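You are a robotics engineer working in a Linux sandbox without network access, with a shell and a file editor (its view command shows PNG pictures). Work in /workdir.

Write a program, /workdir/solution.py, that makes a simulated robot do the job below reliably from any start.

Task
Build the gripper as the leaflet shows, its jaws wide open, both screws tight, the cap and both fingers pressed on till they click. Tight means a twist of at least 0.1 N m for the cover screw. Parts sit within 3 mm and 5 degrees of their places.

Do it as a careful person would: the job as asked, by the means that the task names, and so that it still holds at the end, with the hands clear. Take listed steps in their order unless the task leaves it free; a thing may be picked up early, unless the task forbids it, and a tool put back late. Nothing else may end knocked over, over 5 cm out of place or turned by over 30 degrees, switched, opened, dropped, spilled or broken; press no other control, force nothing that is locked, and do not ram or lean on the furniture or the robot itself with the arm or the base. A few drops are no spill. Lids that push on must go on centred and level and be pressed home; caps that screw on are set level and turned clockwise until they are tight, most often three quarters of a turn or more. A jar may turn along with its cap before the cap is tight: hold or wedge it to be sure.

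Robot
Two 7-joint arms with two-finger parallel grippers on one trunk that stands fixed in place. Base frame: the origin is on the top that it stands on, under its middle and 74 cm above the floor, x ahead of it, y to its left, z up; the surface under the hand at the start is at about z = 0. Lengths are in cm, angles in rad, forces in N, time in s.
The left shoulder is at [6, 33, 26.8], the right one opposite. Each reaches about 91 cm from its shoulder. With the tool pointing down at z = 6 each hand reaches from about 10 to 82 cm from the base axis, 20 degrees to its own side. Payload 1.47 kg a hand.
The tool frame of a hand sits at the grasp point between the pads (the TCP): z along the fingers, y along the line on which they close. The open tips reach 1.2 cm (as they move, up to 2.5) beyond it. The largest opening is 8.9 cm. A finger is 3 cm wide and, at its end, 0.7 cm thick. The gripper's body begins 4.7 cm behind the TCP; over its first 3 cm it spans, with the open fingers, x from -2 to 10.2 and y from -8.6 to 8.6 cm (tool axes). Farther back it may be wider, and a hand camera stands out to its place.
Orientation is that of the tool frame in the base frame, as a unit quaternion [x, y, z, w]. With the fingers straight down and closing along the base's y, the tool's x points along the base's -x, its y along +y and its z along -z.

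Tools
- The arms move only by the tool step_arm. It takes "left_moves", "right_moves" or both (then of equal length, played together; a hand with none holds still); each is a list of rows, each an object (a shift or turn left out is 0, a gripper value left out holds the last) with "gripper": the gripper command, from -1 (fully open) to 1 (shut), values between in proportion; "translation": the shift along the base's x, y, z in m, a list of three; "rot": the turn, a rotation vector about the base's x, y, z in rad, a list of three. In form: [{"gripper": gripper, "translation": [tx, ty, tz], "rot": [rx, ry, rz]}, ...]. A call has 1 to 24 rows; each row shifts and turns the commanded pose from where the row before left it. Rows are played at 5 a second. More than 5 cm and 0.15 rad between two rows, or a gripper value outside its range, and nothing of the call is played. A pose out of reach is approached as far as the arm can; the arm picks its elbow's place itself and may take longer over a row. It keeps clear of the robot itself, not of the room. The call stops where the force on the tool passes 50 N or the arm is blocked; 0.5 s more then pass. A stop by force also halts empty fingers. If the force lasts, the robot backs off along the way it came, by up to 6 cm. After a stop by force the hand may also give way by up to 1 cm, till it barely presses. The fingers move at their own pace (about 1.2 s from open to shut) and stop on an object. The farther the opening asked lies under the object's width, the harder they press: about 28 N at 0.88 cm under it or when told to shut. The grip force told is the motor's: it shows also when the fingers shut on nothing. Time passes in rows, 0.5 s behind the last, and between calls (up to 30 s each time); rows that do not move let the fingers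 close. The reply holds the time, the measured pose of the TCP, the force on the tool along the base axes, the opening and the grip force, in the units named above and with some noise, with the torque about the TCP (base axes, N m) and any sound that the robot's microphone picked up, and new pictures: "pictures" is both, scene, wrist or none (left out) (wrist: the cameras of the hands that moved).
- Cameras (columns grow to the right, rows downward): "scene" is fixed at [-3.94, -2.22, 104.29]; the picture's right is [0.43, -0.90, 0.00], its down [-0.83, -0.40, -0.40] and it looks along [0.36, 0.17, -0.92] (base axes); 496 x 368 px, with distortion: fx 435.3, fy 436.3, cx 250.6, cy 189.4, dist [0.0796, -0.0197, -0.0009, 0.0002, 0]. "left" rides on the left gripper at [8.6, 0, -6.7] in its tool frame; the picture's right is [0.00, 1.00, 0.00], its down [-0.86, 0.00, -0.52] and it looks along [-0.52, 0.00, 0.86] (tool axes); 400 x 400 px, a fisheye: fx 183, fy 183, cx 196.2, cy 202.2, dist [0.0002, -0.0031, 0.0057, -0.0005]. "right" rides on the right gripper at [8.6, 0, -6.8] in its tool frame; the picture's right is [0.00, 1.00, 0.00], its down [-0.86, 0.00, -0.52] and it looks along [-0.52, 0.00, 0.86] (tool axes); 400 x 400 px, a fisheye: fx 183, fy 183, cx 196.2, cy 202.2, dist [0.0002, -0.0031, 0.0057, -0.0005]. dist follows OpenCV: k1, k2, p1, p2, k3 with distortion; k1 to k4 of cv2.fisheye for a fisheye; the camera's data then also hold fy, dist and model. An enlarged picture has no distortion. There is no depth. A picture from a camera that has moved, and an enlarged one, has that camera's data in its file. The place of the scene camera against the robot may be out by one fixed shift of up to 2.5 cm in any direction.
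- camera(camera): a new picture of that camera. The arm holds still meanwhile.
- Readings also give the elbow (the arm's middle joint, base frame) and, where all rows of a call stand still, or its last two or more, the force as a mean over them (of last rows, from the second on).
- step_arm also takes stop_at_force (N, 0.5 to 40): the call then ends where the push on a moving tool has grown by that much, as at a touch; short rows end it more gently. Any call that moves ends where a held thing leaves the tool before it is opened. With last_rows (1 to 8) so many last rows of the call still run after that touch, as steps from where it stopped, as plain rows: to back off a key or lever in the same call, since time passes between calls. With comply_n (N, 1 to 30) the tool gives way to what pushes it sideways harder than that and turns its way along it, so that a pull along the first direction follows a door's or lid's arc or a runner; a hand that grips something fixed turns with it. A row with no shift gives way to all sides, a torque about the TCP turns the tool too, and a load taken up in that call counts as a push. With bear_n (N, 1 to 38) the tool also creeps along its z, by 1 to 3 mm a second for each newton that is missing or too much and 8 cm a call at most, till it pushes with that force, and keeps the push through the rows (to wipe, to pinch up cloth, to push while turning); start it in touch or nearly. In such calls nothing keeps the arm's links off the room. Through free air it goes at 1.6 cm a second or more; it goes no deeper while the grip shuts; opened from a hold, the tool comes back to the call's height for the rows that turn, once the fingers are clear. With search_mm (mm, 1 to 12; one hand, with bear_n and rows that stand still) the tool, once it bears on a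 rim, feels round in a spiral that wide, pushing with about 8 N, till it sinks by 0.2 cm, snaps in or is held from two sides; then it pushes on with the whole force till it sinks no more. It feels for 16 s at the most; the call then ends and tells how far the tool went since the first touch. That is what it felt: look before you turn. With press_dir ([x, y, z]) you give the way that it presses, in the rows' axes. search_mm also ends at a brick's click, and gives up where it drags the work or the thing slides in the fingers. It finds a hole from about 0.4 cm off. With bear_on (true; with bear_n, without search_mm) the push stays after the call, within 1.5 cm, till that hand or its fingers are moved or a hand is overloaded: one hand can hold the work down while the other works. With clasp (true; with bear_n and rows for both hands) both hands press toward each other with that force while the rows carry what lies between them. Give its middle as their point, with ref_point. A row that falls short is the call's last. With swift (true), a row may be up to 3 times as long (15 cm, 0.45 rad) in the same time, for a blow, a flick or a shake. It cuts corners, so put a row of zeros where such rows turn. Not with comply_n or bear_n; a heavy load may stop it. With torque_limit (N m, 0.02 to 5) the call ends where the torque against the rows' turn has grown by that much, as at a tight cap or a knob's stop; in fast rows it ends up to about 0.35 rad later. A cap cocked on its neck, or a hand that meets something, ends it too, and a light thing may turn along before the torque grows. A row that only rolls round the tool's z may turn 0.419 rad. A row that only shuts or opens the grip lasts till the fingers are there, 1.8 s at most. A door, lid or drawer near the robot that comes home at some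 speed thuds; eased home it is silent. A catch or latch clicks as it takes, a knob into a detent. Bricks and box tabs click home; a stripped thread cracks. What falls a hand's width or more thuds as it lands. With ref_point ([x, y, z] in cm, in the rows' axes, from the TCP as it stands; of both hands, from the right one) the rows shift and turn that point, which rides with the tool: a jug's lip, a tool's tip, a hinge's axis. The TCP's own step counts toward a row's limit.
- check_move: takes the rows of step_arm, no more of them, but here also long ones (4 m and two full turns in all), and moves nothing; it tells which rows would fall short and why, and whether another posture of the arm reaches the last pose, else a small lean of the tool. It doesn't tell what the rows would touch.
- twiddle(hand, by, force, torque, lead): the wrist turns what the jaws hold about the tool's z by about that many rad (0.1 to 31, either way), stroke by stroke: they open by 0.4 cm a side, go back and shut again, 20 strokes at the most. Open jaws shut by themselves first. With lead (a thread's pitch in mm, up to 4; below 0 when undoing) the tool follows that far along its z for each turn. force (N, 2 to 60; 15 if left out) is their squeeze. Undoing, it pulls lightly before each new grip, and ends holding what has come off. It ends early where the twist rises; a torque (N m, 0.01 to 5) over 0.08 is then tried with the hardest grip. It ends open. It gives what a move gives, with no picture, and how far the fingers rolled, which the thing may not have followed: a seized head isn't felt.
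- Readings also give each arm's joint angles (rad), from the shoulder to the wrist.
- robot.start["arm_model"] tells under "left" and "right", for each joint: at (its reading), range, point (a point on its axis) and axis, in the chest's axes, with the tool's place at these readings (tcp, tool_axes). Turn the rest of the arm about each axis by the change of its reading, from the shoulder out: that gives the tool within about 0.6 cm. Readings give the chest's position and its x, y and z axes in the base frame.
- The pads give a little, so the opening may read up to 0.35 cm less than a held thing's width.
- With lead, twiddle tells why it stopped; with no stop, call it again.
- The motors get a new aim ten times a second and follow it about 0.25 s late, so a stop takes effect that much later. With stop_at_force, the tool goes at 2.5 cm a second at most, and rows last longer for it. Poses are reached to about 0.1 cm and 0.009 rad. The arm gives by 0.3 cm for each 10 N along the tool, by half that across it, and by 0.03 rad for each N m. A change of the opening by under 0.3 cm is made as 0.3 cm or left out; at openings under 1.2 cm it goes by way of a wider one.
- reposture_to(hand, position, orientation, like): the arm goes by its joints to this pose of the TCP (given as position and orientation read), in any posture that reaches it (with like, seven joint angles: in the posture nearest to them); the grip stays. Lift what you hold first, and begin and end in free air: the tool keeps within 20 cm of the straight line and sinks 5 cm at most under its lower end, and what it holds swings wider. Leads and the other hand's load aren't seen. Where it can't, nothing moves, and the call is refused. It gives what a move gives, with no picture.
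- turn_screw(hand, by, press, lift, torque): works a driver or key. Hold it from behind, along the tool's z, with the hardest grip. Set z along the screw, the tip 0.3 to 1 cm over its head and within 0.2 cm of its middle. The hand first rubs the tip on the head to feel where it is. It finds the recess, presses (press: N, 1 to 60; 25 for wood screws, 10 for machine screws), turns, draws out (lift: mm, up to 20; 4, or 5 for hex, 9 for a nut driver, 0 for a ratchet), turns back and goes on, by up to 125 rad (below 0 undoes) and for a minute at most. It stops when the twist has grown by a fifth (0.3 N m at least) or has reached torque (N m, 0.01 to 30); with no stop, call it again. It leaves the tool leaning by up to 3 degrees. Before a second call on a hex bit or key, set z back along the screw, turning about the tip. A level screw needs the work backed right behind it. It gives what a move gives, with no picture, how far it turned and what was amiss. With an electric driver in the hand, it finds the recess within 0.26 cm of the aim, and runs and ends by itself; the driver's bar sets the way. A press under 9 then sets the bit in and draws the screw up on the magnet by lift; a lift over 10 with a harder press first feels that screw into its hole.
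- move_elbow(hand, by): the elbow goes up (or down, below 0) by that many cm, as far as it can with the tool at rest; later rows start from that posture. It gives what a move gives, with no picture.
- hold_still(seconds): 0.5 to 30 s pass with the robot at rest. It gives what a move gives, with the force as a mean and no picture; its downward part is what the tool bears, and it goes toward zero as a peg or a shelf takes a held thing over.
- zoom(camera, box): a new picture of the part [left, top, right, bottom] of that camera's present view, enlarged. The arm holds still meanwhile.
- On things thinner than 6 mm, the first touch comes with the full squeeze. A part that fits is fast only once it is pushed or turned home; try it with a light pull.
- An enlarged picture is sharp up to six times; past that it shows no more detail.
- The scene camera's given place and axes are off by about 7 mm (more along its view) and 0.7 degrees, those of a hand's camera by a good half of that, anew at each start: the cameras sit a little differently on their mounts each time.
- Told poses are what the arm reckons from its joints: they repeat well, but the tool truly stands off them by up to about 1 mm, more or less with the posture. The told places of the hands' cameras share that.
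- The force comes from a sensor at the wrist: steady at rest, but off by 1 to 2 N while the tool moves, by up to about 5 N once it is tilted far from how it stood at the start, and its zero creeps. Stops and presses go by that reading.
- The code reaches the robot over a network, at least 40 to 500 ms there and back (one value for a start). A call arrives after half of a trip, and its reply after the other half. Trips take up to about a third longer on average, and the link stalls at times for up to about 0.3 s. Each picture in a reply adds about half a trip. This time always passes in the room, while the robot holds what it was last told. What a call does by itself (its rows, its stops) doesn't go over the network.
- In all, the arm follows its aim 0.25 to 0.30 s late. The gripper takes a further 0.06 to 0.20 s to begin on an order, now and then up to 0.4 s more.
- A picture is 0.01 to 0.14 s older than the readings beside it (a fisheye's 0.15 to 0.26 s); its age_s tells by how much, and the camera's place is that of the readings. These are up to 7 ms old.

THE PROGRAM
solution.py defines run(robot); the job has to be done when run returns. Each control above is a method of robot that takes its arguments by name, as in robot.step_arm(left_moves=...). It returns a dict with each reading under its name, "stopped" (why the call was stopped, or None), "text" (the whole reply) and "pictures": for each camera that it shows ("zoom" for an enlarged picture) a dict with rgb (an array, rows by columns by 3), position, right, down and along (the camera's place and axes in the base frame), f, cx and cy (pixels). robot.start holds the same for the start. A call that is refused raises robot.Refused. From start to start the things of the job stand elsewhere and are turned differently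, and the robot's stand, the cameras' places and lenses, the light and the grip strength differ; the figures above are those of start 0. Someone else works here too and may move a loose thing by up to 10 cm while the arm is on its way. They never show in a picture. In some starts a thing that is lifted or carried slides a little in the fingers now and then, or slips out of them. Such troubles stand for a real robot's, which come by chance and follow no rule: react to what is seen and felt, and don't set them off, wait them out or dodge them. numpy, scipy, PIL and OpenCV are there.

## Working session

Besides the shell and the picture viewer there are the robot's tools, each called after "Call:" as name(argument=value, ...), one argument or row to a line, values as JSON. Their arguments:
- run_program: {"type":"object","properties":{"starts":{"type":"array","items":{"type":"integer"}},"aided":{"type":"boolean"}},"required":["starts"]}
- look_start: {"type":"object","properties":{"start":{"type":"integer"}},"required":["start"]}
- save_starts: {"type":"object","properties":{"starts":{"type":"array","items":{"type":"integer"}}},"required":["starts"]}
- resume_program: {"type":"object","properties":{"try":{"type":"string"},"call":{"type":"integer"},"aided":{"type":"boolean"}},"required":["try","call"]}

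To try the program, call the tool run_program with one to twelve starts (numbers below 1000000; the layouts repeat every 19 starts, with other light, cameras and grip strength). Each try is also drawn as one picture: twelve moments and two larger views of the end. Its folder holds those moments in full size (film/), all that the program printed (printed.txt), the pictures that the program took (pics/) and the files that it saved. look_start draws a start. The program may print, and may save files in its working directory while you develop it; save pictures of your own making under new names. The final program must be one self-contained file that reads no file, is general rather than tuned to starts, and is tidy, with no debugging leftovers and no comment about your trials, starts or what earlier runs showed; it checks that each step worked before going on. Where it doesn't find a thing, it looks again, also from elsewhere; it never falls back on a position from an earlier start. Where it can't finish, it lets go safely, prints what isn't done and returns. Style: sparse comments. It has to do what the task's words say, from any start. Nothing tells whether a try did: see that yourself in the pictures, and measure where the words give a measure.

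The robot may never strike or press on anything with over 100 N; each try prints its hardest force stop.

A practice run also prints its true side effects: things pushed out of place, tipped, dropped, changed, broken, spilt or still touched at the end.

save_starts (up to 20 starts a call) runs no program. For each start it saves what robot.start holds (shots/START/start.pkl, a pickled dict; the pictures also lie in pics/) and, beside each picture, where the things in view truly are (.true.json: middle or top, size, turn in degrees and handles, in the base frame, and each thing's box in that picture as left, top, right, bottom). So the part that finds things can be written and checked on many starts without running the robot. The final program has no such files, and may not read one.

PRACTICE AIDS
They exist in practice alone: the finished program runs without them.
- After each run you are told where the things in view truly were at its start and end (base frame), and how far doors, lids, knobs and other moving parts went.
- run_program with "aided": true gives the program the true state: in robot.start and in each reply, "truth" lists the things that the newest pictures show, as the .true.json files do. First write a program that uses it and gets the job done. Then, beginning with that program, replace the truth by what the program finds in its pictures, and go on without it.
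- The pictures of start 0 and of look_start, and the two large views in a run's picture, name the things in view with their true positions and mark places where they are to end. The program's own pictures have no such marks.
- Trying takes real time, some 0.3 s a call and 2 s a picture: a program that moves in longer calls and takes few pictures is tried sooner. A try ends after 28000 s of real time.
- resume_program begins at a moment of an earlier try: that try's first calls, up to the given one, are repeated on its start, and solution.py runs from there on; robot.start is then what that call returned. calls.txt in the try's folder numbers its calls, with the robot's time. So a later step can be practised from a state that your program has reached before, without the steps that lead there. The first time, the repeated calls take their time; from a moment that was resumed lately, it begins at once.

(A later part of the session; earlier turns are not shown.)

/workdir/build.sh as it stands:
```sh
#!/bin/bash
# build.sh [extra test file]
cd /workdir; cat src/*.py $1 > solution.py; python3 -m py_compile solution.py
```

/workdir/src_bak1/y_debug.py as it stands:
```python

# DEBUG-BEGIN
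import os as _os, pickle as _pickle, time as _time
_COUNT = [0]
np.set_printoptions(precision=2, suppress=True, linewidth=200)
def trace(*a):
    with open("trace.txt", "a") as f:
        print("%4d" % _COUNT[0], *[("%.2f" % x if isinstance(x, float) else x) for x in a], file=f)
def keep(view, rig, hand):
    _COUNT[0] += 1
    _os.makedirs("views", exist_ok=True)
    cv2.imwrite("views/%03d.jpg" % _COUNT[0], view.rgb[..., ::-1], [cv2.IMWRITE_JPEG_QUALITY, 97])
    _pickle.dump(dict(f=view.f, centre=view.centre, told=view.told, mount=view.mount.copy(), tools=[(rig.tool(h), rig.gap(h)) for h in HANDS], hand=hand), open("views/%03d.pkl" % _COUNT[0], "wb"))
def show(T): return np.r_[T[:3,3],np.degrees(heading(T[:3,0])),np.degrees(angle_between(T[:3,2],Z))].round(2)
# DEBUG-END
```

```bash
cd /workdir && cat src/g_grasp.py src/h_handle.py
```

```text
# ---------------------------------------------------------------- choosing grasps

# Where each kind can be pinched: the middle, the line on which the jaws close, the width, how poor a hold it is.
PINCHES = {
    BODY: [((x, 0, 5.2), Y, 5.8, 0) for x in (-4.5, 4.5)],
    SLIDE: [((0, 0, 2.6), X, 1.0, 0), ((0, 0, 2.6), Y, 1.0, 0), ((0, 0, 0.5), Y, 4.7, 3), ((0, 1.6, 0.5), X, 1.6, 3),
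            ((4.2, -1.8, 0.49), Z, 0.98, 3)],
    PINION: [((0, 0, 2.1), Y, 1.2, 0), ((0, 0, 0.5), X, 2.84, 3)],
    COVER: [((0, 0, 0.45), Y, 5.8, 0), ((4, 0, 0.45), Y, 5.8, 1), ((-4, 0, 0.45), Y, 5.8, 1)],
    SCREW: [((0, 0, 1.36), Y, 1.09, 0), ((0, 0, 0.35), Y, 0.574, 1)],
    BUSH: [((0, 0, 1.22), Y, 2.4, 0), ((0, 0, 0.2), Y, 1.78, 1)],
    CAP: [((0, 0, 0.9), Y, 2.2, 0), ((0, 0, 0.2), Y, 2.2, 1)],
    FINGER: [((0, 0, 1.6), Y, 2.0, 0), ((0.5, 0, 1.6), Y, 2.0, 0.3), ((0, 0, 1.6), X, 2.0, 0.2), ((0.3, 0, 3.6), Y, 1.8, 0.5)],
    PAD: [((0.385, 0, 2.3), Y, 2.2, 0), ((0.385, 0, 1.55), Y, 2.2, 0.2), ((0.07, 0, 2.6), X, 1.405, 0.5)],
    DRIVER: [((0, 0, 14.4), Y, 3.18, 0), ((0, 0, 17.4), Y, 3.18, 1)],
}


def opening(width):
    return max(2.0, width + 1.1)


def way_out(tool):
    """The steepest way up that slips a thing out from between the open jaws."""
    return unit(Z - tool[:3, 1] * tool[2, 1])


def backed(tool, way, by):
    return shift(*way * by) @ tool


class Grasps:
    """All ways to pinch a kind of thing, as tool poses in its frame. Those of one 'stance' differ by a shift alone."""

    def __init__(self, kind):
        rows, pitches, heft = [], np.arange(24 if kind.period else 13) * PI / 12, max(1, kind.shape.radius / 2.5)
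        for stance, ((middle, axis, width, poor), pitch, flip) in enumerate(itertools.product(PINCHES[kind], pitches, (0, PI))):
            T = pose(middle) @ swung(np.eye(4), Y, axis) @ turn(Y, pitch) @ turn(Z, flip)
            rows += [(T @ shift(off, 0, depth - tip_reach(width)), width, stance, poor + 0.4 * off ** 2 + heft * (1.15 - depth) ** 2)
                     for off in (-1.1, -0.6, 0, 0.6, 1.1) for depth in (0.3, 0.5, 0.7, 1.1)]
        self.kind, (self.poses, self.widths, self.stances, self.costs) = kind, map(np.array, zip(*rows))
        for width in np.unique(self.widths):
            some = np.flatnonzero(self.widths == width)
            room = distances(placed(self.poses[some], hand_balls(width + 0.3)), blocks_of(kind.bulk, np.eye(4)))
            self.costs[some[room < 0.09]] = np.inf

    def costs_at(self, poses, blocks, among, aloft=False):
        """How awkward each grasp is with the thing at each of the poses; infinite where the hand has no room."""
        costs = np.full((len(poses), len(self.poses)), np.inf)
        for width in np.unique(self.widths):
            balls = np.vstack([hand_balls(opening(width)), jaw_balls(width)])
            balls[balls[:, 3] > 0.9, 3] += 0.5
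            for row, T in zip(costs, poses):
                some = np.flatnonzero(among & (self.widths == width))
                tools = T @ self.poses[some]
                if not aloft:
                    above = (tools[:, 2, :3] @ balls[:, :3].T - balls[:, 3]).min(1) + tools[:, 2, 3]
                    good = (above > 0.1) & (tools[:, 2, 2] < 0.1) & (np.abs(tools[:, 2, 1]) < 0.7)
                    some, tools = some[good], tools[good]
                if len(some):
                    room = (distances if aloft else clearance)(placed(tools, balls), blocks)
                    tilt = 0 if aloft else np.arccos(np.clip(-tools[:, 2, 2], -1, 1))
                    row[some] = np.where(room > 0.1, 0.7 * tilt ** 2 + 2.5 * np.maximum(0, 0.45 - room), np.inf)
        return costs


Plan = collections.namedtuple("Plan", "cost hand index grasp width poses")


class Planner:
    def __init__(self, rig, scene):
        self.rig, self.scene, self.cache = rig, scene, {}

    def grasps(self, kind):
        if kind not in self.cache:
            self.cache[kind] = Grasps(kind)
        return self.cache[kind]

    def end(self, thing, poses, among=True):
        """The poses of a thing at one end of its way, with the costs of all grasps there."""
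        grasps = self.grasps(thing.kind)
        blocks = self.scene.blocks([thing]) + COLUMNS + TRUNK
        return np.array(poses), grasps.costs_at(poses, blocks, np.isfinite(grasps.costs) & among)

    def easiest(self, hand, thing, ends, extra=0.0):
        """The best plan for this hand to hold the thing alike at all the ends, or None."""
        grasps, arm, blocks = self.grasps(thing.kind), self.rig.arms[hand], self.scene.blocks([thing])
        stretches = [arm.stretch(poses[:, None] @ grasps.poses) for poses, _ in ends]
        costs = [np.where(s < 6, c + 0.3 * s, np.inf) for (_, c), s in zip(ends, stretches)]
        known = [np.full((len(c), grasps.stances.max() + 1), np.nan) for c in costs]
        for _ in range(60):
            totals = [c + np.nan_to_num(k, nan=0.5, posinf=np.inf)[:, grasps.stances] for c, k in zip(costs, known)]
            total = grasps.costs + extra + sum(t.min(0) for t in totals)
            g = total.argmin()
            if np.isinf(total[g]):
                break
            chosen, stance = [t[:, g].argmin() for t in totals], grasps.stances[g]
            unknown = [(k[i], poses[i] @ grasps.poses[g]) for k, i, (poses, _) in zip(known, chosen, ends) if np.isnan(k[i, stance])]
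            if not unknown:
                return Plan(total[g], hand, g, grasps.poses[g], grasps.widths[g], [poses[i] for i, (poses, _) in zip(chosen, ends)])
            row, tool = unknown[0]
            found = self.rig.postures(hand, [backed(tool, way_out(tool), 6), tool], blocks, opening(grasps.widths[g]), alone=True)
            row[stance] = 0.6 * found[0][0] if found else np.inf
        return None

    def direct(self, thing, start, goals, among=True):
        """The best plan to take the thing and bring it to one of the goals in the same grasp, or None."""
        ends, best = [start, self.end(thing, goals, among & np.isfinite(start[1]).any(0))], None
        for hand in sorted(HANDS, key=lambda h: h != thing.seen_by):
            plan = self.easiest(hand, thing, ends, 0.8 * (hand != thing.seen_by))
            best = plan if plan and (best is None or plan.cost < best.cost) else best
        return best

    def staging(self, thing, start, goal):
        """A plan to lay the thing down in the open, in a way that is nearer to being fit for the goal."""
        kind, grasps, spot = thing.kind, self.grasps(thing.kind), self.scene.free_spot(thing.kind.shape.radius)
        usable = [np.isfinite(grasps.costs_at(kind.twins(kind.lying(down)), [], np.isfinite(grasps.costs))).any(0) for down in kind.downs]
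        wanted, order = np.isfinite(goal[1]).any(0), []
        for _ in kind.downs:
            order += [i for i, some in enumerate(usable) if i not in order and (some & wanted).any()]
            wanted = np.any([wanted] + [usable[i] for i in order], axis=0)
        for i, rise in itertools.product(order or [0], (0.08, 1.0, 2.2)):
            lying = kind.twins(kind.lying(kind.downs[i]))[::1 if kind.period else 12]
            plan = self.direct(thing, start, [shift(*spot + rise * Z) @ turn(Z, a * PI / 4) @ T for a in range(8) for T in lying])
            if plan:
                return plan
        return None

    def beside(self, thing, held, width, goal):
        """The thing's turns about itself, and for each the costs of the grasps next to a hand that holds it so."""
        rolls = thing.kind.twins(np.eye(4))[::1 if thing.kind.period else 6]
        blocks = hand_blocks(held, width) + hand_blocks(held, opening(width))
        return rolls, 2 * self.grasps(thing.kind).costs_at(rolls, blocks, np.isfinite(goal[1]).any(0), aloft=True)

    def receive(self, hand, thing, rolls, costs, goal):
        """The plan for this hand to take the thing over and bring it to the goal, and the turn it refers to; or None."""
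        plan = self.easiest(hand, thing, [goal], costs.min(0))
        return plan and (plan, rolls[costs[:, plan.index].argmin()])

    def relay(self, thing, start, goal):
        """Plans for one hand to take the thing and for the other to take it over, or None."""
        grasps, best = self.grasps(thing.kind), None
        first = grasps.costs + start[1].min(0)
        pairs = [(g, *self.beside(thing, grasps.poses[g], grasps.widths[g], goal)) for g in np.argsort(first)[:150] if np.isfinite(first[g])]
        totals = np.array([first[g] + (costs.min(0) + grasps.costs + goal[1].min(0)).min() for g, _, costs in pairs])
        for i, hand in itertools.product(np.argsort(totals)[:10], HANDS):
            if np.isfinite(totals[i]) and (best is None or totals[i] < best[0] - 1.2):
                g, rolls, costs = pairs[i]
                plan = self.easiest(hand, thing, [start], np.where(np.arange(len(first)) == g, 0.8 * (hand != thing.seen_by), np.inf))
                passed = plan and self.receive(other(hand), thing, rolls, costs, goal)
                if passed and (best is None or plan.cost + passed[0].cost < best[0]):
                    best = plan.cost + passed[0].cost, plan, passed
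        return best and best[1:]

    def meeting(self, giver, held, taken, gap):
        """A pose in the air for a thing, at which both grasps can be had, or None."""
        rig, blocks, taker = self.rig, self.scene.blocks(), other(giver)
        places = rig.random.uniform((26, -14, 14), (min(42, self.scene.one(LEAFLET).T[0, 3] - 14), 14, 31), (2000, 3))
        poses = np.array([pose(p, R) for p, R in zip(places, Rotation.random(len(places), 1).as_matrix())])
        poses = poses @ pose(-(held + taken)[:3, 3] / 2)
        ease = -0.02 * places[:, 2] - 0.04 * np.maximum(0, 14 - norm((places - self.scene.one(BODY).middle)[:, :2], axis=1))
        for hand, grasp in ((giver, held), (taker, taken)):
            tools, arm = poses @ grasp, rig.arms[hand]
            ease += (tools[:, :3, 2] * unit(unit(places - arm.points[0]) - 0.7 * Z)).sum(1) - arm.stretch(tools)
            ease -= 10 * (clearance(placed(tools, np.vstack([PALM_BALLS, (0, 0, 0, 7)])), blocks) < 3.9)
        found = []
        for T in poses[np.argsort(-ease)[:30]]:
            first = rig.postures(giver, [T @ held, T @ held @ shift(z=-7)], blocks, margin=2, alone=True)
            second = first and rig.postures(taker, [T @ taken @ shift(z=-7), T @ taken], blocks, gap, 2, alone=True)
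            if second:
                a, b = rig.arms[giver].balls(first[0][1])[0], rig.arms[taker].balls(second[0][1])[0]
                if (norm(a[:, None, :3] - b[:, :3], axis=-1) - a[:, None, 3] - b[:, 3]).min() > 10:
                    found.append((first[0][0] + second[0][0], T))
            if len(found) > 4:
                break
        return min(found, key=lambda f: f[0])[1] if found else None

# ---------------------------------------------------------------- taking and putting down

HELD = (0.3, 0.1, 0.3, 0.03, 0.15, 0.03)       # how far a thing may stray in the jaws, along the tool's axes
SEEN = (0.15, 0.15, 0.04, 0.005, 0.005, 0.03)  # how far a thing just measured may seem to have moved


class Hold:
    """A thing in a hand; 'T' is its pose in the tool frame."""

    def __init__(self, thing, T, width):
        self.thing, self.T, self.width = thing, T, width


class Hands:
    def __init__(self, rig, scene):
        self.rig, self.scene, self.planner, self.holds = rig, scene, Planner(rig, scene), {}

    def where(self, hand):
        return self.rig.tool(hand) @ self.holds[hand].T

    def tool_for(self, hand, T):
        return T @ inv(self.holds[hand].T)

    def gripping(self, hand):
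        """Whether the hand still holds its thing; one that is gone is noted as lost."""
        hold = self.holds[hand]
        if self.rig.gap(hand) > hold.width / 2:
            return True
        self.scene.lost.append((hold.thing.kind, carry(self.where(hand), hold.thing.kind.shape.middle)))
        self.forget(hand)
        self.rig.jaws(hand, WIDEST)
        return False

    def check(self, hand):
        if hand in self.holds and not self.gripping(hand):
            raise Failed("a thing left the jaws")

    def forget(self, hand):
        self.rig.load[hand] = NO_LOAD
        return self.holds.pop(hand).thing

    def move(self, hand, goal, step=4.0, **options):
        """A straight move that must not be cut short, unless by a touch that was asked for."""
        stopped = self.rig.line(hand, goal, step, **options)
        self.check(hand)
        if stopped and not ("stop_at_force" in options and stopped != "fell short"):
            raise Failed(stopped)
        return stopped

    def go(self, hand, poses, blocks):
        arrived = self.rig.reach(hand, poses, blocks)
        self.check(hand)
        if not arrived:
            raise Failed("no clear way")

    def close_on(self, hand, thing, T, width):
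        rig, shape = self.rig, thing.kind.shape
        rig.jaws(hand, 0)
        rig.rest(hand)
        trace("closed", hand, thing.kind.name, "gap", rig.gap(hand), "width", width, rig.force(hand))
        if not width - 0.42 < rig.gap(hand) < width + 0.25:
            rig.jaws(hand, max(opening(width), rig.gap(hand) + 0.8))
            return False
        self.holds[hand] = Hold(thing, inv(rig.tool(hand)) @ T, width)
        points = shape.points[::max(1, len(shape.points) // 50)]
        rig.load[hand] = np.c_[carry(self.holds[hand].T, points), np.full(len(points), 0.1)]
        return True

    def pick(self, thing, plan):
        rig, scene, hand, shape = self.rig, self.scene, plan.hand, thing.kind.shape
        thing.T, thing.seen_by = plan.poses[0], None
        tool = thing.T @ plan.grasp
        way = way_out(tool)
        trace("pick", hand, thing.kind.name, "cost", plan.cost, "grasp", show(plan.grasp), "tool", show(tool))
        scene.park(other(hand))
        rig.jaws(hand, opening(plan.width))
        self.go(hand, [backed(tool, way, 6), tool], scene.blocks())
        model = Model(shape, thing.T, SEEN)
        views = fit([rig.snap(hand, thing.middle, min(shape.radius + 1.5, 9))], [model], 0.3, scene.screens([thing]), 0.01)
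        trace("last look", show6(gap_between(thing.T, model.T)), model.share, model.length)
        sketch(views, [model], "last")
        if model.share < 0.5 and model.length > 2:
            raise Failed(f"the {thing.kind.name} has moved")
        tool = model.T @ plan.grasp
        self.move(hand, backed(tool, way, 2.2), 1.0)
        self.move(hand, tool, 0.2, stop_at_force=5)
        trace("down", show6(gap_between(tool, rig.tool(hand))), rig.force(hand))
        if norm((rig.tool(hand) - tool)[:3, 3]) > 0.3 or not self.close_on(hand, thing, model.T, plan.width):
            self.move(hand, backed(tool, way, 6), 1.0)
            raise Failed(f"no grip on the {thing.kind.name}")
        scene.things.remove(thing)
        self.move(hand, backed(tool, Z, 0.6), 0.3)
        self.move(hand, backed(tool, Z, 6), 1.5)

    def let_go(self, hand, rise=5.0):
        """Opens the jaws and draws them up; the thing is loose again."""
        width, T = self.holds[hand].width, self.where(hand)
        thing = self.forget(hand)
        thing.T, tool = T, self.rig.aim[hand]
        self.scene.things.append(thing)
        self.rig.jaws(hand, opening(width))
        self.move(hand, backed(tool, way_out(tool), 1.0), 0.35)
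        self.move(hand, backed(tool, way_out(tool), rise), 1.5)
        return thing

    def measure_held(self, hand):
        """Corrects the pose of the held thing, which may have slid, from the hand's own camera."""
        hold, tool = self.holds[hand], self.rig.tool(hand)
        shape, before, found = hold.thing.kind.held, self.where(hand), []
        views = [self.rig.snap(hand, carry(before, shape.middle), min(shape.radius + 1.2, 9))]
        for x, z, pitch in itertools.product((0, -0.5, 0.5), (0, 0.5, -0.5, 1.0), (0, -0.2, 0.2)):
            model = Model(shape, tool @ shift(x, 0, 2 + z) @ turn(Y, pitch) @ shift(z=-2) @ hold.T, HELD, tool)
            fit(views, [model], 0.35, self.scene.screens(), 0.01)
            slid = norm(carry(model.T, shape.middle) - carry(before, shape.middle))
            found.append((model.gain - 0.08 * slid * model.length, model))
            if model.share > 0.66 + 0.08 * slid:
                break
        best = max(found, key=lambda f: f[0])[1]
        trace("held", show6(gap_between(hold.T, inv(tool) @ best.T)), best.share, best.length, len(found))
        sketch(views, [best], "held")
        if best.share > 0.5:
            hold.T = inv(tool) @ best.T

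    def put(self, hand, goal):
        """Sets the held thing down at the goal."""
        tool = self.tool_for(hand, goal)
        self.go(hand, [backed(tool, Z, 6), tool], self.scene.blocks())
        self.measure_held(hand)
        tool = self.tool_for(hand, goal)
        self.move(hand, backed(tool, Z, 1.5), 1.0)
        self.move(hand, tool, 0.12, stop_at_force=3)
        return self.let_go(hand)

    def hand_over(self, giver, plan, roll):
        """Passes the held thing to the other hand, which takes it as planned. Tells whether the arms could meet."""
        rig, scene, taker, thing = self.rig, self.scene, plan.hand, self.holds[giver].thing
        taken = roll @ plan.grasp
        T = self.planner.meeting(giver, inv(self.holds[giver].T), taken, opening(plan.width))
        if T is None:
            return False
        tool = self.tool_for(giver, T)
        scene.park(taker)
        self.go(giver, [tool, tool @ shift(z=-7)], scene.blocks())
        self.measure_held(giver)
        rig.jaws(taker, WIDEST)
        T, views = self.where(giver) @ roll, []
        tool, blocks = T @ plan.grasp, scene.blocks() + hand_blocks(rig.tool(giver), rig.gap(giver))
        self.go(taker, [tool @ shift(z=-8), tool], blocks)
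        for nudge in (shift(-2, 4, -6), shift(-2, -4, -6), shift(0, 0, -4.5)):
            self.move(taker, tool @ nudge, 1.5)
            views.append(rig.snap(taker, carry(T, thing.kind.shape.middle), min(thing.kind.shape.radius + 1.5, 9)))
        model = Model(thing.kind.shape, T, (0.5, 0.5, 0.5, 0.1, 0.1, 0.1))
        for slack in (0.5, 0.15):
            fit(views, [model], slack, wobble=0.03)
        trace("handover", show6(gap_between(T, model.T)), model.share, model.length)
        sketch(views, [model], "handover")
        self.check(giver)
        if model.share < 0.5:
            raise Failed(f"the {thing.kind.name} is not seen in the other hand")
        tool = model.T @ plan.grasp
        rig.jaws(taker, opening(plan.width))
        self.move(taker, tool @ shift(z=-4), 1.0)
        self.move(taker, tool, 0.2, stop_at_force=4)
        if norm((rig.tool(taker) - tool)[:3, 3]) > 0.3 or not self.close_on(taker, thing, model.T, plan.width):
            self.move(taker, tool @ shift(z=-8), 1.0)
            raise Failed(f"the other hand got no grip on the {thing.kind.name}")
        rig.jaws(giver, opening(self.holds[giver].width) + 0.5)
        self.forget(giver)
        self.move(giver, rig.aim[giver] @ shift(z=-7), 1.0)
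        self.check(taker)
        scene.park(giver)
        return True

    def take(self, thing, goals, among=True):
        """Gets the thing into a hand that can bring it to one of the goals; gives that hand and that goal."""
        planner, scene = self.planner, self.scene
        for _ in range(2):
            start = planner.end(thing, thing.kind.twins(thing.T))
            plan, passed = planner.direct(thing, start, goals, among), None
            if plan is None:
                goal = planner.end(thing, goals, among)
                plan, passed = planner.relay(thing, start, goal) or (planner.staging(thing, start, goal), "down")
            if plan is None:
                raise Failed(f"no way to take the {thing.kind.name}")
            if plan.hand == thing.seen_by:
                break
            if not scene.inspect(plan.hand, thing):
                scene.lose(thing)
                raise Failed(f"the {thing.kind.name} has moved")
        self.pick(thing, plan)
        if passed == "down":
            self.put(plan.hand, plan.poses[1])
            raise Failed(f"the {thing.kind.name} had to be laid down first")
        if passed:
            if not self.hand_over(plan.hand, *passed):
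                raise Failed("the hands cannot meet")
            plan = passed[0]
        return plan.hand, plan.poses[-1]

    def empty(self):
        """Lays down whatever the hands still hold."""
        for hand in list(self.holds):
            self.rig.rest(hand, 8)
            if self.gripping(hand):
                self.lay_down(hand)

    def lay_down(self, hand):
        """Lays the held thing in the open, or a tool in its place; through the other hand if need be."""
        scene, planner, hold = self.scene, self.planner, self.holds[hand]
        kind = hold.thing.kind
        scene.park(other(hand))
        if kind is DRIVER:
            goals = kind.twins(scene.driver_rest)
        else:
            spot = shift(*scene.free_spot(kind.shape.radius))
            goals = [spot @ turn(Z, k * PI / 4) @ T for down in kind.downs for T in kind.twins(kind.lying(down)) for k in range(8)]
        if self.put_any(hand, goals, (0.08, 0.3, 0.7)):
            return
        end = planner.end(hold.thing, goals[::1 + len(goals) // 50])
        passed = planner.receive(other(hand), hold.thing, *planner.beside(hold.thing, inv(hold.T), hold.width, end), end)
        if passed and self.hand_over(hand, *passed):
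            hand = other(hand)
        if not self.put_any(hand, goals, (0.08, 0.3, 0.7, 1.5, 3)):
            raise Failed(f"no place to lay the {kind.name} down")

    def put_any(self, hand, goals, rises):
        """Sets the held thing down at one of the goals, from as low as the hand has room for. Tells whether it could."""
        blocks, balls = self.scene.blocks(), hand_balls(opening(self.holds[hand].width))
        for rise in rises:
            tools = shift(z=rise) @ np.array(goals) @ inv(self.holds[hand].T)
            ease = np.where(clearance(placed(tools, balls), blocks) > 0.05, tools[:, 2, 2] + self.rig.arms[hand].stretch(tools), np.inf)
            for i in np.argsort(ease)[:12]:
                if np.isfinite(ease[i]) and self.rig.postures(hand, [backed(tools[i], Z, 6), tools[i]], blocks):
                    return self.put(hand, shift(z=rise) @ goals[i])
        return None
```

```bash
cd /workdir && cat src/i_job.py src/j_run.py src/y_debug.py
```

```text
# ---------------------------------------------------------------- the job

# A step: the part, what it goes on, its places there, how high above them it starts to go in, and the push for that.
Step = collections.namedtuple("Step", "kind host seats entry force")
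HALF_TURNS = (np.eye(4), turn(Z, PI))
STEPS = [
    Step(SLIDE, BODY, [R @ shift(-POST, 0, FLOOR) for R in HALF_TURNS], 1.1, 4),
    Step(PINION, BODY, [shift(z=FLOOR)], 3.9, 4),
    Step(COVER, BODY, [shift(z=RIM)], 2.3, 6),
    Step(SCREW, BODY, [R @ shift(HOLE, 0, 6.18) for R in HALF_TURNS], 0.62, 3),
    Step(BUSH, BODY, [shift(z=6.08)], 1.45, 6),
    Step(CAP, BODY, [shift(z=7.77)], 1.03, 15),
    Step(FINGER, SLIDE, [shift(z=1.98)], 1.42, 8),
    Step(PAD, FINGER, [shift(1.03, 0, 2.41)], 2.15, 5),
]
CLICKING = (CAP, FINGER)
SCREW_HOME, PITCH_RADIUS = 5.51, 1.25


class Gauge:
    """The cameras' watch over a held thing and the built part that it goes on."""

    def __init__(self, hands, hand, host):
        self.rig, self.scene, self.hands, self.hand, self.host = hands.rig, hands.scene, hands, hand, host
        self.drifts = {hand: np.zeros(3)}

    def bring_observer(self, point, leans, apart_from, avoid):
        if self.scene.take_view(other(self.hand), point, 0.45, 23, leans, apart_from, avoid=avoid):
            self.drifts[other(self.hand)] = np.zeros(3)

    def fit(self, point, half, models, slack):
        """Fits the models and the assembly in new pictures."""
        views = [self.rig.snap(h, point, half) for h in self.drifts]
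        for view, drift in zip(views, self.drifts.values()):
            view.drift = drift
        views = self.scene.register(views, models, slack, (0.01, 0.25)[:len(views)])
        self.drifts = {h: view.drift for h, view in zip(self.drifts, views)}
        return views

    def compare(self, point, half, slack):
        """Corrects the poses of the held thing and of its host."""
        hold, tool, screens = self.hands.holds[self.hand], self.rig.tool(self.hand), self.scene.screens()
        held = Model(hold.thing.kind.held, tool @ hold.T, HELD, tool)
        views = self.fit(point, half, [held], slack)
        self.hands.check(self.hand)
        if len(views) > 1 and (held.least < 0.62 or slack > 0.35):
            ray = unit(held.T[:3, 3] - views[0].camera[:3, 3])
            tries = [Model(hold.thing.kind.held, shift(*ray * d) @ held.T, HELD, tool) for d in (0, -0.35, 0.35, -0.7, 0.7, -1.1, 1.1)]
            for model in tries:
                fit(views, [model], 0.2, screens, 0.001)
            trace("  along", np.array([m.gain for m in tries]))
            held = max(tries, key=lambda m: m.gain + 0.02 * m.length * (m is tries[0]))
        trace("compare", show6(gap_between(hold.T, inv(tool) @ held.T)), held.share, held.least, held.length)
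        if held.share < 0.45:
            raise Failed(f"the {hold.thing.kind.name} has shifted in the jaws")
        hold.T = inv(tool) @ held.T
        if self.host.kind in (SLIDE, FINGER):
            self.scene.measure_jaw(views, self.host, slack, held.placed())
        return views


class Job:
    def __init__(self, robot):
        self.rig = Rig(robot)
        self.scene = Scene(self.rig)
        self.hands, self.checked = Hands(self.rig, self.scene), False

    def open_seats(self, step):
        """The places of this step that are still empty, as (host, seat)."""
        built = self.scene.built()
        taken = [t.middle for t in built if t.kind is step.kind]
        return [(host, seat) for host in built if host.kind is step.host for seat in step.seats
                if all(norm(carry(host.T @ seat, step.kind.shape.middle) - p) > 2 for p in taken)]

    def loose(self, kind):
        """The built parts of this kind that are still to be pressed or screwed home."""
        return [t for t in self.scene.built() if t.kind is kind and kind in (SCREW, *CLICKING) and not t.fast]

    def shortfalls(self):
        """How far each slide stands in from wide open."""
        return [POST - abs(t.seat[0, 3]) for t in self.scene.built() if t.kind is SLIDE]

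    # ---- putting parts in

    def build_in(self, step):
        kind, thing, seats = step.kind, self.scene.seek(step.kind), self.open_seats(step)
        mesh = turn(Z, np.mean(self.shortfalls()) / PITCH_RADIUS if kind is PINION else 0)
        hand, goal = self.hands.take(thing, [T for host, seat in seats for T in kind.twins(host.T @ seat @ mesh)])
        host = min(seats, key=lambda s: norm(carry(s[0].T @ s[1], kind.shape.middle) - carry(goal, kind.shape.middle)))[0]
        gauge, seat = Gauge(self.hands, hand, host), inv(host.T) @ goal
        self.insert(gauge, step, seat)
        clicked = "snap" in self.rig.heard
        self.verify(gauge, self.hands.let_go(hand), seat)
        thing.fast = clicked
        self.scene.park(other(hand))

    def insert(self, gauge, step, seat):
        rig, hands, hand, host, kind = self.rig, self.hands, gauge.hand, gauge.host, step.kind

        def tool_at(height, twist=0.0):
            goal = host.T @ shift(z=height) @ seat @ turn(Z, twist)
            return hands.tool_for(hand, goal if kind.period else kind.twin(goal, hands.where(hand)))

        def mouth():
            return carry(host.T, np.r_[seat[:2, 3], step.seats[0][2, 3] + step.entry])

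        def left():
            return (rig.tool(hand) - tool_at(0))[2, 3]

        near, enough = max(3.0, kind.shape.radius + 1.5), min(0.4, step.entry - 0.35)
        first = hands.tool_for(hand, host.T @ seat)
        hands.go(hand, [backed(first, Z, step.entry + 4), first], self.scene.blocks())
        hands.measure_held(hand)
        views = gauge.compare((mouth() + self.scene.one(BODY).T[:3, 3] + 6 * Z) / 2, 9, 0.5)
        hands.move(hand, tool_at(step.entry + 1.5), 0.8)
        gauge.bring_observer(mouth() + 0.7 * Z, (1.1, 0.95, 0.8), [views[0].camera[:3, 3]],
                             hand_blocks(tool_at(0), rig.gap(hand) + 1) + hand_blocks(tool_at(6), rig.gap(hand)))
        gauge.compare(mouth(), max(near, 6.5), 0.5)
        for twist in (0, 0.09, -0.09, 0.2) if kind is PINION else (0, 0, 0):
            hands.move(hand, tool_at(step.entry + 0.35, twist), 0.2)
            gauge.compare(mouth(), near, 0.3)
            hands.move(hand, tool_at(step.entry + 0.12, twist), 0.1)
            rig.heard = ""
            hands.move(hand, tool_at(-0.6 * (kind is CAP), twist), 0.1, stop_at_force=step.force)
            trace("  descent", "left", left(), show6(gap_between(rig.tool(hand), tool_at(0))), rig.force(hand))
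            if enough < left() and (kind is not PINION or left() > 1.3):
                rig.feel_in(hand, max(8, step.force))
                hands.check(hand)
                trace("  felt", "left", left(), show6(gap_between(rig.tool(hand), tool_at(0))), rig.force(hand))
            if left() < enough or "snap" in rig.heard:
                return
            sketch([rig.snap(h, mouth(), near) for h in HANDS], [Model(kind.shape, hands.where(hand), FREE), self.scene.assembly()], "stuck")
            hands.move(hand, backed(rig.aim[hand], Z, step.entry + 0.8 - left()), 0.3)
        raise Failed(f"the {kind.name} does not go in")

    def verify(self, gauge, thing, seat):
        """Notes the part as built in, if it is seen to sit in its place."""
        scene, kind = self.scene, thing.kind
        part = Model(kind.shape, gauge.host.T @ seat, (0.3, 0.3, 0.3, 0.1, 0.1, 0.1))
        gauge.fit(thing.middle, max(4.5, kind.shape.radius + 1.5), [part], 0.4)
        wanted, thing.T = gauge.host.seat @ seat, part.T
        found = kind.twin(inv(scene.one(BODY).T) @ part.T, wanted)
        off = gap_between(wanted @ pose(kind.shape.middle), found @ pose(kind.shape.middle))
        trace("verify", kind.name, show6(off), part.share, part.least, "body", show(scene.one(BODY).T))
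        if part.share < 0.5 or norm(off[:2]) > 0.25 or abs(off[2]) > 0.3 or norm(off[3:5 if kind is PINION else 6]) > 0.08:
            raise Failed(f"the {kind.name} does not sit in its place")
        thing.seat = swung(found @ pose(kind.shape.middle), Z, wanted[:3, 2]) @ pose(-kind.shape.middle)
        scene.move_body(scene.one(BODY).T)

    def measure_height(self, views, thing, guesses, screens=()):
        """Corrects how high a built part sits, and gives that height."""
        body = self.scene.one(BODY).T
        tries = [Model(thing.kind.shape, body @ shift(z=z - thing.seat[2, 3]) @ thing.seat, (0.02, 0.02, 0.2, 0.01, 0.01, 0.01)) for z in guesses]
        for model in tries:
            fit(views, [model], 0.1, self.scene.screens([thing]) + list(screens), 0.001)
        thing.T = max(tries, key=lambda m: m.share).T
        thing.seat = inv(body) @ thing.T
        trace("height", show(thing.seat), np.array([m.share for m in tries]))
        return thing.seat[2, 3]

    # ---- pressing

    def stand_over(self, point, yaws, drop):
        """Brings a hand, shut, 4 cm above the point, with room to sink by 'drop'; gives that hand and its pose there."""
        rig, scene = self.rig, self.scene
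        ranked = []
        for hand, yaw in itertools.product(HANDS, yaws):
            tool = shift(*point + (4 + tip_reach(0)) * Z) @ tool_down(yaw)
            ranked += [(cost, hand, tool) for cost, _ in rig.postures(hand, [tool, backed(tool, Z, -drop)], scene.blocks(), 0, alone=True)[:1]]
        if not ranked:
            raise Failed("no hand reaches the gripper")
        _, hand, tool = min(ranked, key=lambda r: r[0])
        scene.park(other(hand))
        rig.jaws(hand, 0)
        self.hands.go(hand, [tool, backed(tool, Z, -drop)], scene.blocks())
        return hand, tool

    def press_home(self, thing):
        """Presses on a part with the shut jaws until it clicks."""
        rig, scene, hands, step = self.rig, self.scene, self.hands, next(s for s in STEPS if s.kind is thing.kind)
        home = step.seats[0][2, 3] + FLOOR * (step.host is SLIDE)
        top = np.array([0.1 * (thing.kind is FINGER), 0, thing.kind.shape.high[2]])
        hand, tool = self.stand_over(carry(thing.T, top), heading(thing.T[:3, 0]) + np.arange(4) * PI / 2, 5)
        Gauge(hands, hand, thing).fit(thing.middle, 8, [], 0.5)
        tool[:3, 3], rig.heard = carry(thing.T, top) + tip_reach(0) * Z, ""
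        hands.move(hand, backed(tool, Z, 0.6), 0.8)
        for force in (28, 38):
            if "snap" not in rig.heard:
                hands.move(hand, backed(tool, Z, -1.8), 0.1, stop_at_force=force)
                trace("  press", force, (rig.tool(hand) - tool)[:3, 3], rig.force(hand), rig.heard)
        hands.move(hand, backed(tool, Z, 5), 1.0)
        if "snap" not in rig.heard:
            rig.jaws(hand, WIDEST)
            views = scene.look(hand, thing.middle, 5, [(18, 1.0, 0.8, 0.6)] * 2, scene.built())
            if not views or self.measure_height(scene.register(views), thing, home + np.arange(4) * 0.1) > home + 0.06:
                raise Failed(f"the {thing.kind.name} does not click home")
        thing.fast, thing.seat[2, 3] = True, home

    def spread_jaws(self):
        """Pushes the finger of the slide that stands in farther out to its stop."""
        scene, hands = self.scene, self.hands
        pad = min((t for t in scene.built() if t.kind is PAD), key=lambda t: abs(t.seat[0, 3]))
        out = unit((pad.middle - scene.one(BODY).middle) * (1, 1, 0))
        hand, tool = self.stand_over(pad.middle + 1.55 * Z - 1.9 * out, heading(out) + PI / 2 * np.array(SIDES), 6)
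        tool = backed(tool, Z, -5.5)
        hands.move(hand, tool, 0.4, stop_at_force=4)
        hands.move(hand, backed(tool, out, 1.0 + max(self.shortfalls())), 0.08, stop_at_force=5)
        hands.move(hand, tool, 0.3)
        hands.move(hand, backed(tool, Z, 7), 1.0)
        self.measure_jaws()

    def measure_jaws(self):
        scene, body = self.scene, self.scene.one(BODY)
        hand = scene.nearer_hand(body.middle)
        scene.park(other(hand))
        self.rig.jaws(hand, WIDEST)
        stands = [(24, 0.3, 0.6), (22, 0.8, 0.5), (22, 0.8, 0.5)]
        views = scene.register(scene.look(hand, body.T[:3, 3] + 8 * Z, 8.5, stands, scene.built()))
        for slide in [t for t in scene.built() if t.kind is SLIDE]:
            if not any(scene.measure_jaw(views, slide, slack) for slack in (0.5, 1.2)):
                raise Failed("a jaw is not seen")
        sketch(views, [scene.assembly()], "final")
        trace("jaws", self.shortfalls())

    # ---- the screws

    def tighten(self):
        hands, driver, poses = self.hands, self.scene.seek(DRIVER), self.hands.planner.grasps(DRIVER).poses
        behind = (poses[:, 2, 2] < -0.999) & (np.abs(poses[:, 0, 3]) < 0.1) & (poses[:, 2, 3] > 18)
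        hand, _ = hands.take(driver, DRIVER.twins(self.loose(SCREW)[0].T @ shift(z=2.2))[::3], behind)
        for screw in self.loose(SCREW):
            self.drive(Gauge(hands, hand, screw))
        hands.lay_down(hand)

    def drive(self, gauge):
        rig, scene, hands, hand, screw = self.rig, self.scene, self.hands, gauge.hand, gauge.host
        hold = hands.holds[hand]

        def head():
            return carry(screw.T, SCREW.shape.high * Z)

        def tool_at(height, yaw):
            return shift(*head() + height * Z - carry(tool_down(yaw), hold.T[:3, 3])) @ tool_down(yaw)

        yaw = min(np.arange(24) * PI / 12,
                  key=lambda a: min([c + abs(q[6]) for c, q in rig.postures(hand, [tool_at(1, a)], scene.blocks())] + [99]))
        hands.go(hand, [tool_at(5, yaw), tool_at(0, yaw)], scene.blocks())
        hands.measure_held(hand)
        gauge.compare(head() + 3 * Z, 10, 0.5)
        hands.move(hand, tool_at(3, yaw), 0.8)
        gauge.bring_observer(head() + 0.2 * Z, (1.2, 1.05, 0.9), [head() + side * rig.tool(hand)[:3, 0] + 0.5 * Z for side in SIDES],
                             blocks_of([rod(11, 22, 60), rod(7, 18, 22)], shift(*head())))
        gauge.compare(head() + 4 * Z, 10, 0.6)
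        stalls = 0
        for _ in range(10):
            if norm(hold.T[:2, 3]) > 1.4:
                raise Failed("the screwdriver sits askew in the jaws")
            hands.move(hand, tool_at(1.0, yaw), 0.3)
            gauge.compare(head() + 2 * Z, 5, 0.5)
            hands.move(hand, tool_at(0.5, yaw), 0.15)
            hands.move(hand, tool_at(-1.5, yaw), 0.1, stop_at_force=2)
            sunk = (tool_at(-0.15, yaw) - rig.tool(hand))[2, 3]
            hold.T = shift(z=-sunk) @ hold.T
            hands.move(hand, tool_at(0.7, yaw), 0.3)
            gauge.compare(head() + 2 * Z, 5, 0.3)
            hands.move(hand, tool_at(0.55, yaw), 0.1)
            trace("driver in tool", show(hold.T), "sunk", sunk, "q7", rig.joints(hand)[6])
            roll = rig.joints(hand)[6]
            reply = rig.call("turn_screw", hand=hand, by=60, press=10, lift=4, torque=0.2)
            rig.aim[hand], roll = rig.tool(hand), rig.joints(hand)[6] - roll
            hands.move(hand, backed(rig.aim[hand], Z, 0.8), 0.4)
            for part in (0.67, 0.33, 0):
                hands.move(hand, tool_at(1.5, yaw - part * roll), 1.5)
            views = gauge.compare(head() + 2 * Z, 5, 0.6)
            height = self.measure_height(views, screw, SCREW_HOME + np.arange(4) * 0.17, [(DRIVER.shape, hands.where(hand))])
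            stalls = stalls * (abs(reply.get("turned") or 0) < 2) + 1 if "twist" in (reply["stopped"] or "") else 0
            if stalls > 1 and height < SCREW_HOME + 0.2:
                screw.fast = True
                hands.move(hand, backed(rig.aim[hand], Z, 3), 1.0)
                scene.park(other(hand))
                return
        raise Failed("a screw does not get tight")

    # ---- the whole

    def next_task(self):
        """What is to be done next, as its description and its doing; or None."""
        for step in STEPS:
            loose = self.loose(step.kind)
            if loose and step.kind in CLICKING:
                return f"pressing a {step.kind.name} home", lambda: self.press_home(loose[0])
            if self.open_seats(step):
                return f"putting a {step.kind.name} in", lambda: self.build_in(step)
            if loose:
                return "tightening the screws", self.tighten
        if not self.checked:
            return "checking the jaws", self.check_jaws
        return None

    def check_jaws(self):
        self.measure_jaws()
        if max(self.shortfalls()) > 0.13:
            self.spread_jaws()
        if max(self.shortfalls()) > 0.2:
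            raise Failed("the jaws are not wide open")
        self.checked = True

    def work(self):
        failures = collections.Counter()
        while task := self.next_task():
            try:
                self.hands.empty()
                if self.scene.body_astray:
                    self.scene.find_body_again()
                checkpoint(self, task[0].split()[2 if " a " in task[0] else 0])
                task[1]()
            except Failed as why:
                trace("RETRY", why)
                failures[task[0]] += 1
                if failures[task[0]] > 6:
                    raise

    def undone(self):
        if self.scene.driver_rest is None:
            return ["everything"]
        missing = {step.kind.name: step.kind.count - sum(t.kind is step.kind for t in self.scene.built()) for step in STEPS}
        return ([f"{count} x {name} not built in" for name, count in missing.items() if count]
                + [f"a {t.kind.name} not made fast" for step in STEPS for t in self.loose(step.kind)]
                + ["jaws not seen to be wide open"] * (not self.checked))

    def withdraw(self):
        """Lets go of what is held and takes both hands away."""
        for action in (self.hands.empty, self.hands.empty, lambda: self.scene.park("left"), lambda: self.scene.park("right")):
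            try:
                action()
            except Failed as why:
                print("While withdrawing:", why)


def run(robot):
    job = Job(robot)
    try:
        job.scene.survey()
        job.work()
    except Failed as why:
        print("Stopped:", why)
    job.withdraw()
    print("Not done: " + "; ".join(job.undone()) if job.undone() else "The gripper is built.")


# DEBUG-BEGIN
import os as _os, pickle as _pickle, time as _time
_COUNT = [0, 0, 0.0]
np.set_printoptions(precision=2, suppress=True, linewidth=200)
def trace(*a):
    with open("trace.txt", "a") as f:
        print("c%d v%d t%.0f cpu%.0f" % (_COUNT[1], _COUNT[0], _COUNT[2], _time.process_time()), *[("%.2f" % x if isinstance(x, float) else x) for x in a], file=f)
def called(name, arguments, reply):
    _COUNT[1] += 1; _COUNT[2] = reply.get("time", _COUNT[2])
    with open("replies.txt", "a") as f:
        print("== c%d" % _COUNT[1], name, {k: (v if "moves" not in k else "%d x %s" % (len(v), v[0])) for k, v in arguments.items()}, file=f)
        print(reply["text"] if name != "zoom" else "", file=f)
    extra = {k: v for k, v in reply.items() if not k.startswith(("left", "right", "chest", "text", "time", "pictures", "stopped (")) and v is not None and name != "zoom"}
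    if extra: trace("  reply", name, str({k: v for k, v in extra.items() if not k.startswith("stopped in")}).replace("the force on the tool changed by as much as was asked; the commanded pose now lies on the row's line, as far along as the tool got", "touch"))
def keep(view, rig, hand):
    _COUNT[0] += 1
    view.number = _COUNT[0]
    _os.makedirs("views", exist_ok=True)
    cv2.imwrite("views/%03d.jpg" % _COUNT[0], view.rgb[..., ::-1], [cv2.IMWRITE_JPEG_QUALITY, 97])
    _pickle.dump(dict(f=view.f, centre=view.centre, told=view.told, mount=view.mount.copy(), tools=[(rig.tool(h), rig.gap(h)) for h in HANDS], hand=hand), open("views/%03d.pkl" % _COUNT[0], "wb"))
def show(T): return np.r_[T[:3,3],np.degrees(heading(T[:3,0])),np.degrees(angle_between(T[:3,2],Z))].round(2)
def show6(d): return (d * (1, 1, 1, 57.3, 57.3, 57.3)).round(2)
def _kinds(): return {k.name: k for k in globals().values() if isinstance(k, Kind)}
def sketch(views, models, name):
    names = {id(s): n for n, k in _kinds().items() for s in (k.shape, k.held)}
    with open("fits.pkl", "ab") as f:
        _pickle.dump(dict(name=name, views=[(v.number, v.drift) for v in views], models=[[(names[id(s)], T) for s, T in m.placed()] for m in models]), f)
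def checkpoint(job, name):
    name = "%s_%d" % (name.replace(" ", "_"), _COUNT[1])
    trace("checkpoint", name)
    sc, rig = job.scene, job.rig
    start = dict(rig.robot.start)
    _pickle.dump(dict(count=list(_COUNT), start=start, mount=rig.mount, aim=rig.aim, hints=sc.hints, astray=sc.body_astray, rest=sc.driver_rest, lost=[(k.name, p) for k, p in sc.lost], duds=sc.duds, state={k: v for k, v in rig.state.items() if k != "pictures"},
                      things=[(t.kind.name, {k: v for k, v in vars(t).items() if k not in ("kind", "host")}) for t in sc.things],
                      extra={k: v for k, v in vars(job).items() if k not in ("rig", "scene", "hands")}), open("check_%s.pkl" % name.replace(" ", "_"), "wb"))
class _Resumed:
    def __init__(self, robot, start): self._robot, self.start = robot, start
    def __getattr__(self, name): return getattr(self._robot, name)
def restore(robot, path):
    d = _pickle.load(open(path, "rb"))
    job = Job(_Resumed(robot, d["start"]))
    rig, sc = job.rig, job.scene
    rig.state.update(d["state"])
    _COUNT[:] = d["count"]
    for h in HANDS: rig.mount[h][:] = d["mount"][h]
    rig.aim, sc.hints, sc.duds = d["aim"], d["hints"], d["duds"]
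    for n, v in d["things"]:
        t = Thing(_kinds()[n], None); vars(t).update(v); sc.things.append(t)
    vars(job).update(d["extra"]); sc.body_astray = d.get("astray", False)
    sc.driver_rest = d["rest"] if "rest" in d else sc.one(DRIVER).T
    sc.lost = [(_kinds()[n], p) for n, p in d.get("lost", [])]
    return job
# DEBUG-END
```

```bash
cd /workdir && ./build.sh
```

```text
(no output)
```

Call:
run_program(
  starts=[0,1,4],
)

```text
start 0: the program ran to its end; ended at 1156 s after 611 calls; force stops 0; side effects: none; picture: runs/021_start0/film.png
truly, at the start (base frame, cm): gripper body middle [32.1, 8.5, 4.4], turned -102.0 degrees; toothed slide middle [29.8, 42.0, 2.6], turned -90.0 degrees; red finger pad middle [44.1, 18.5, 1.6], turned -158.0 degrees; toothed slide middle [21.5, 38.0, 2.2], turned -11.0 degrees; red finger pad middle [63.6, 38.5, 1.6], turned 138.0 degrees; brass pinion middle [14.6, -6.0, 1.3], turned -56.0 degrees; blue slotted cover middle [35.3, -13.5, 1.3], turned -90.0 degrees; flanged bush middle [34.9, -33.5, 0.8], turned 73.0 degrees; gripper finger middle [30.0, 22.2, 1.1], turned -112.0 degrees; gripper finger middle [41.9, 31.9, 1.9], turned -12.0 degrees; yellow shaft cap middle [22.3, 2.4, 0.7], turned 144.0 degrees; cover screw middle [41.4, 5.0, 0.4], turned 129.0 degrees; cover screw middle [22.6, 6.4, 0.4], turned -37.0 degrees; gripper leaflet middle [62.3, 7.4, 13.3], turned -90.0 degrees; cross screwdriver middle [44.3, -16.5, 2.4], turned -90.0 degrees; jaw board middle [36.8, 36.5, 0.5], turned -90.0 degrees
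truly, at the end (base frame, cm): gripper body middle [32.0, 8.3, 4.4], turned -99.0 degrees; toothed slide middle [32.3, 10.1, 6.7], turned -99.0 degrees; red finger pad middle [44.1, 18.5, 1.6], turned -158.0 degrees; toothed slide middle [31.7, 6.6, 6.7], turned 81.0 degrees; red finger pad middle [63.6, 38.5, 1.6], turned 138.0 degrees; brass pinion middle [32.0, 8.3, 6.3], turned -63.0 degrees; blue slotted cover middle [32.0, 8.3, 6.5], turned -99.0 degrees; flanged bush middle [34.9, -33.5, 0.8], turned 73.0 degrees; gripper finger middle [30.0, 22.2, 1.1], turned -112.0 degrees; gripper finger middle [41.9, 31.9, 1.9], turned -12.0 degrees; yellow shaft cap middle [22.3, 2.4, 0.7], turned 144.0 degrees; cover screw middle [33.0, 14.3, 6.9], turned 109.0 degrees; cover screw middle [31.1, 2.4, 6.5], turned -101.0 degrees
Stopped: a thing left the jaws
Not done: 1 x bush not built in; 1 x cap not built in; 2 x finger not built in; 2 x pad not built in; a screw not made fast; a screw not made fast; jaws not seen to be wide open

start 1: the program ran to its end; ended at 1120 s after 729 calls; force stops 0; side effects: none; picture: runs/021_start1/film.png
truly, at the start (base frame, cm): gripper body middle [31.6, 7.5, 4.4], turned -85.0 degrees; toothed slide middle [27.5, 38.6, 2.6], turned -88.0 degrees; red finger pad middle [36.6, 23.5, 2.5], turned -124.0 degrees; toothed slide middle [47.2, -2.7, 1.7], turned -74.0 degrees; red finger pad middle [23.7, -2.7, 1.6], turned -38.0 degrees; brass pinion middle [43.2, 11.0, 1.3], turned -114.0 degrees; blue slotted cover middle [35.3, -18.5, 1.3], turned -90.0 degrees; flanged bush middle [23.6, -7.8, 0.8], turned 146.0 degrees; gripper finger middle [21.6, 42.3, 1.9], turned 150.0 degrees; gripper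 finger middle [31.5, 45.1, 1.9], turned 115.0 degrees; yellow shaft cap middle [21.4, -24.0, 0.7], turned 131.0 degrees; cover screw middle [37.4, -2.4, 0.4], turned 179.0 degrees; cover screw middle [22.2, 3.3, 0.4], turned 138.0 degrees; cross screwdriver middle [44.3, -21.5, 2.4], turned -90.0 degrees; cover board middle [36.8, -21.5, 0.9], turned -90.0 degrees; jaw board middle [34.7, 33.4, 0.5], turned -88.0 degrees
truly, at the end (base frame, cm): gripper body middle [31.6, 7.4, 4.4], turned -84.0 degrees; toothed slide middle [31.4, 9.2, 6.7], turned -84.0 degrees; red finger pad middle [36.6, 23.5, 2.5], turned -124.0 degrees; toothed slide middle [31.8, 5.6, 6.7], turned 96.0 degrees; red finger pad middle [23.7, -2.7, 1.6], turned -38.0 degrees; brass pinion middle [31.6, 7.4, 6.3], turned -120.0 degrees; blue slotted cover middle [31.6, 7.4, 6.5], turned 96.0 degrees; flanged bush middle [23.6, -7.8, 0.8], turned 146.0 degrees; gripper finger middle [21.6, 42.3, 1.9], turned 150.0 degrees; gripper finger middle [31.5, 45.1, 1.9], turned 114.0 degrees; yellow shaft cap middle [21.4, -24.0, 0.7], turned 131.0 degrees; cover screw middle [32.2, 1.4, 6.9], turned -62.0 degrees; cover screw middle [31.0, 13.4, 6.9], turned 61.0 degrees
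Stopped: the screwdriver is not seen in the other hand
Not done: 1 x bush not built in; 1 x cap not built in; 2 x finger not built in; 2 x pad not built in; a screw not made fast; a screw not made fast; jaws not seen to be wide open

start 4: the program ran to its end; ended at 294 s after 215 calls; force stops 0; side effects: none; picture: runs/021_start4/film.png
truly, at the start (base frame, cm): gripper body middle [32.5, -3.0, 4.4], turned -102.0 degrees; toothed slide middle [22.1, 27.5, 2.6], turned -83.0 degrees; red finger pad middle [30.2, 11.4, 2.5], turned 167.0 degrees; toothed slide middle [26.7, 37.9, 1.7], turned -94.0 degrees; red finger pad middle [13.5, 23.5, 1.6], turned -60.0 degrees; brass pinion middle [18.6, -10.0, 1.3], turned 12.0 degrees; blue slotted cover middle [30.3, -28.5, 1.3], turned -90.0 degrees; flanged bush middle [18.8, -4.7, 0.8], turned -60.0 degrees; gripper finger middle [44.1, 11.3, 1.4], turned -56.0 degrees; gripper finger middle [38.8, -9.3, 1.0], turned -168.0 degrees; yellow shaft cap middle [7.5, -42.0, 0.7], turned -75.0 degrees; cover screw middle [40.1, -16.9, 0.4], turned -172.0 degrees; cover screw middle [26.8, -43.1, 1.3], turned -25.0 degrees; cross screwdriver middle [39.3, -31.5, 2.4], turned -90.0 degrees; cover board middle [31.8, -31.5, 0.9], turned -90.0 degrees; gripper leaflet middle [58.1, -6.7, 13.3], turned -89.0 degrees
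truly, at the end (base frame, cm): gripper body middle [32.5, -3.0, 4.4], turned -102.0 degrees; toothed slide middle [22.1, 27.5, 2.6], turned -83.0 degrees; red finger pad middle [30.2, 11.4, 2.5], turned 167.0 degrees; toothed slide middle [26.7, 37.9, 1.7], turned -94.0 degrees; red finger pad middle [13.5, 23.5, 1.6], turned -60.0 degrees; brass pinion middle [18.6, -10.0, 1.3], turned 12.0 degrees; blue slotted cover middle [30.3, -28.5, 1.3], turned -90.0 degrees; flanged bush middle [18.8, -4.7, 0.8], turned -60.0 degrees; gripper finger middle [44.1, 11.3, 1.4], turned -56.0 degrees; gripper finger middle [38.8, -9.3, 1.0], turned -168.0 degrees; yellow shaft cap middle [7.5, -42.0, 0.7], turned -75.0 degrees; cover screw middle [40.1, -16.9, 0.4], turned -172.0 degrees; cover screw middle [26.8, -43.1, 1.3], turned -25.0 degrees
Stopped: no clear way
Not done: 2 x slide not built in; 1 x pinion not built in; 1 x cover not built in; 2 x screw not built in; 1 x bush not built in; 1 x cap not built in; 2 x finger not built in; 2 x pad not built in; jaws not seen to be wide open
```

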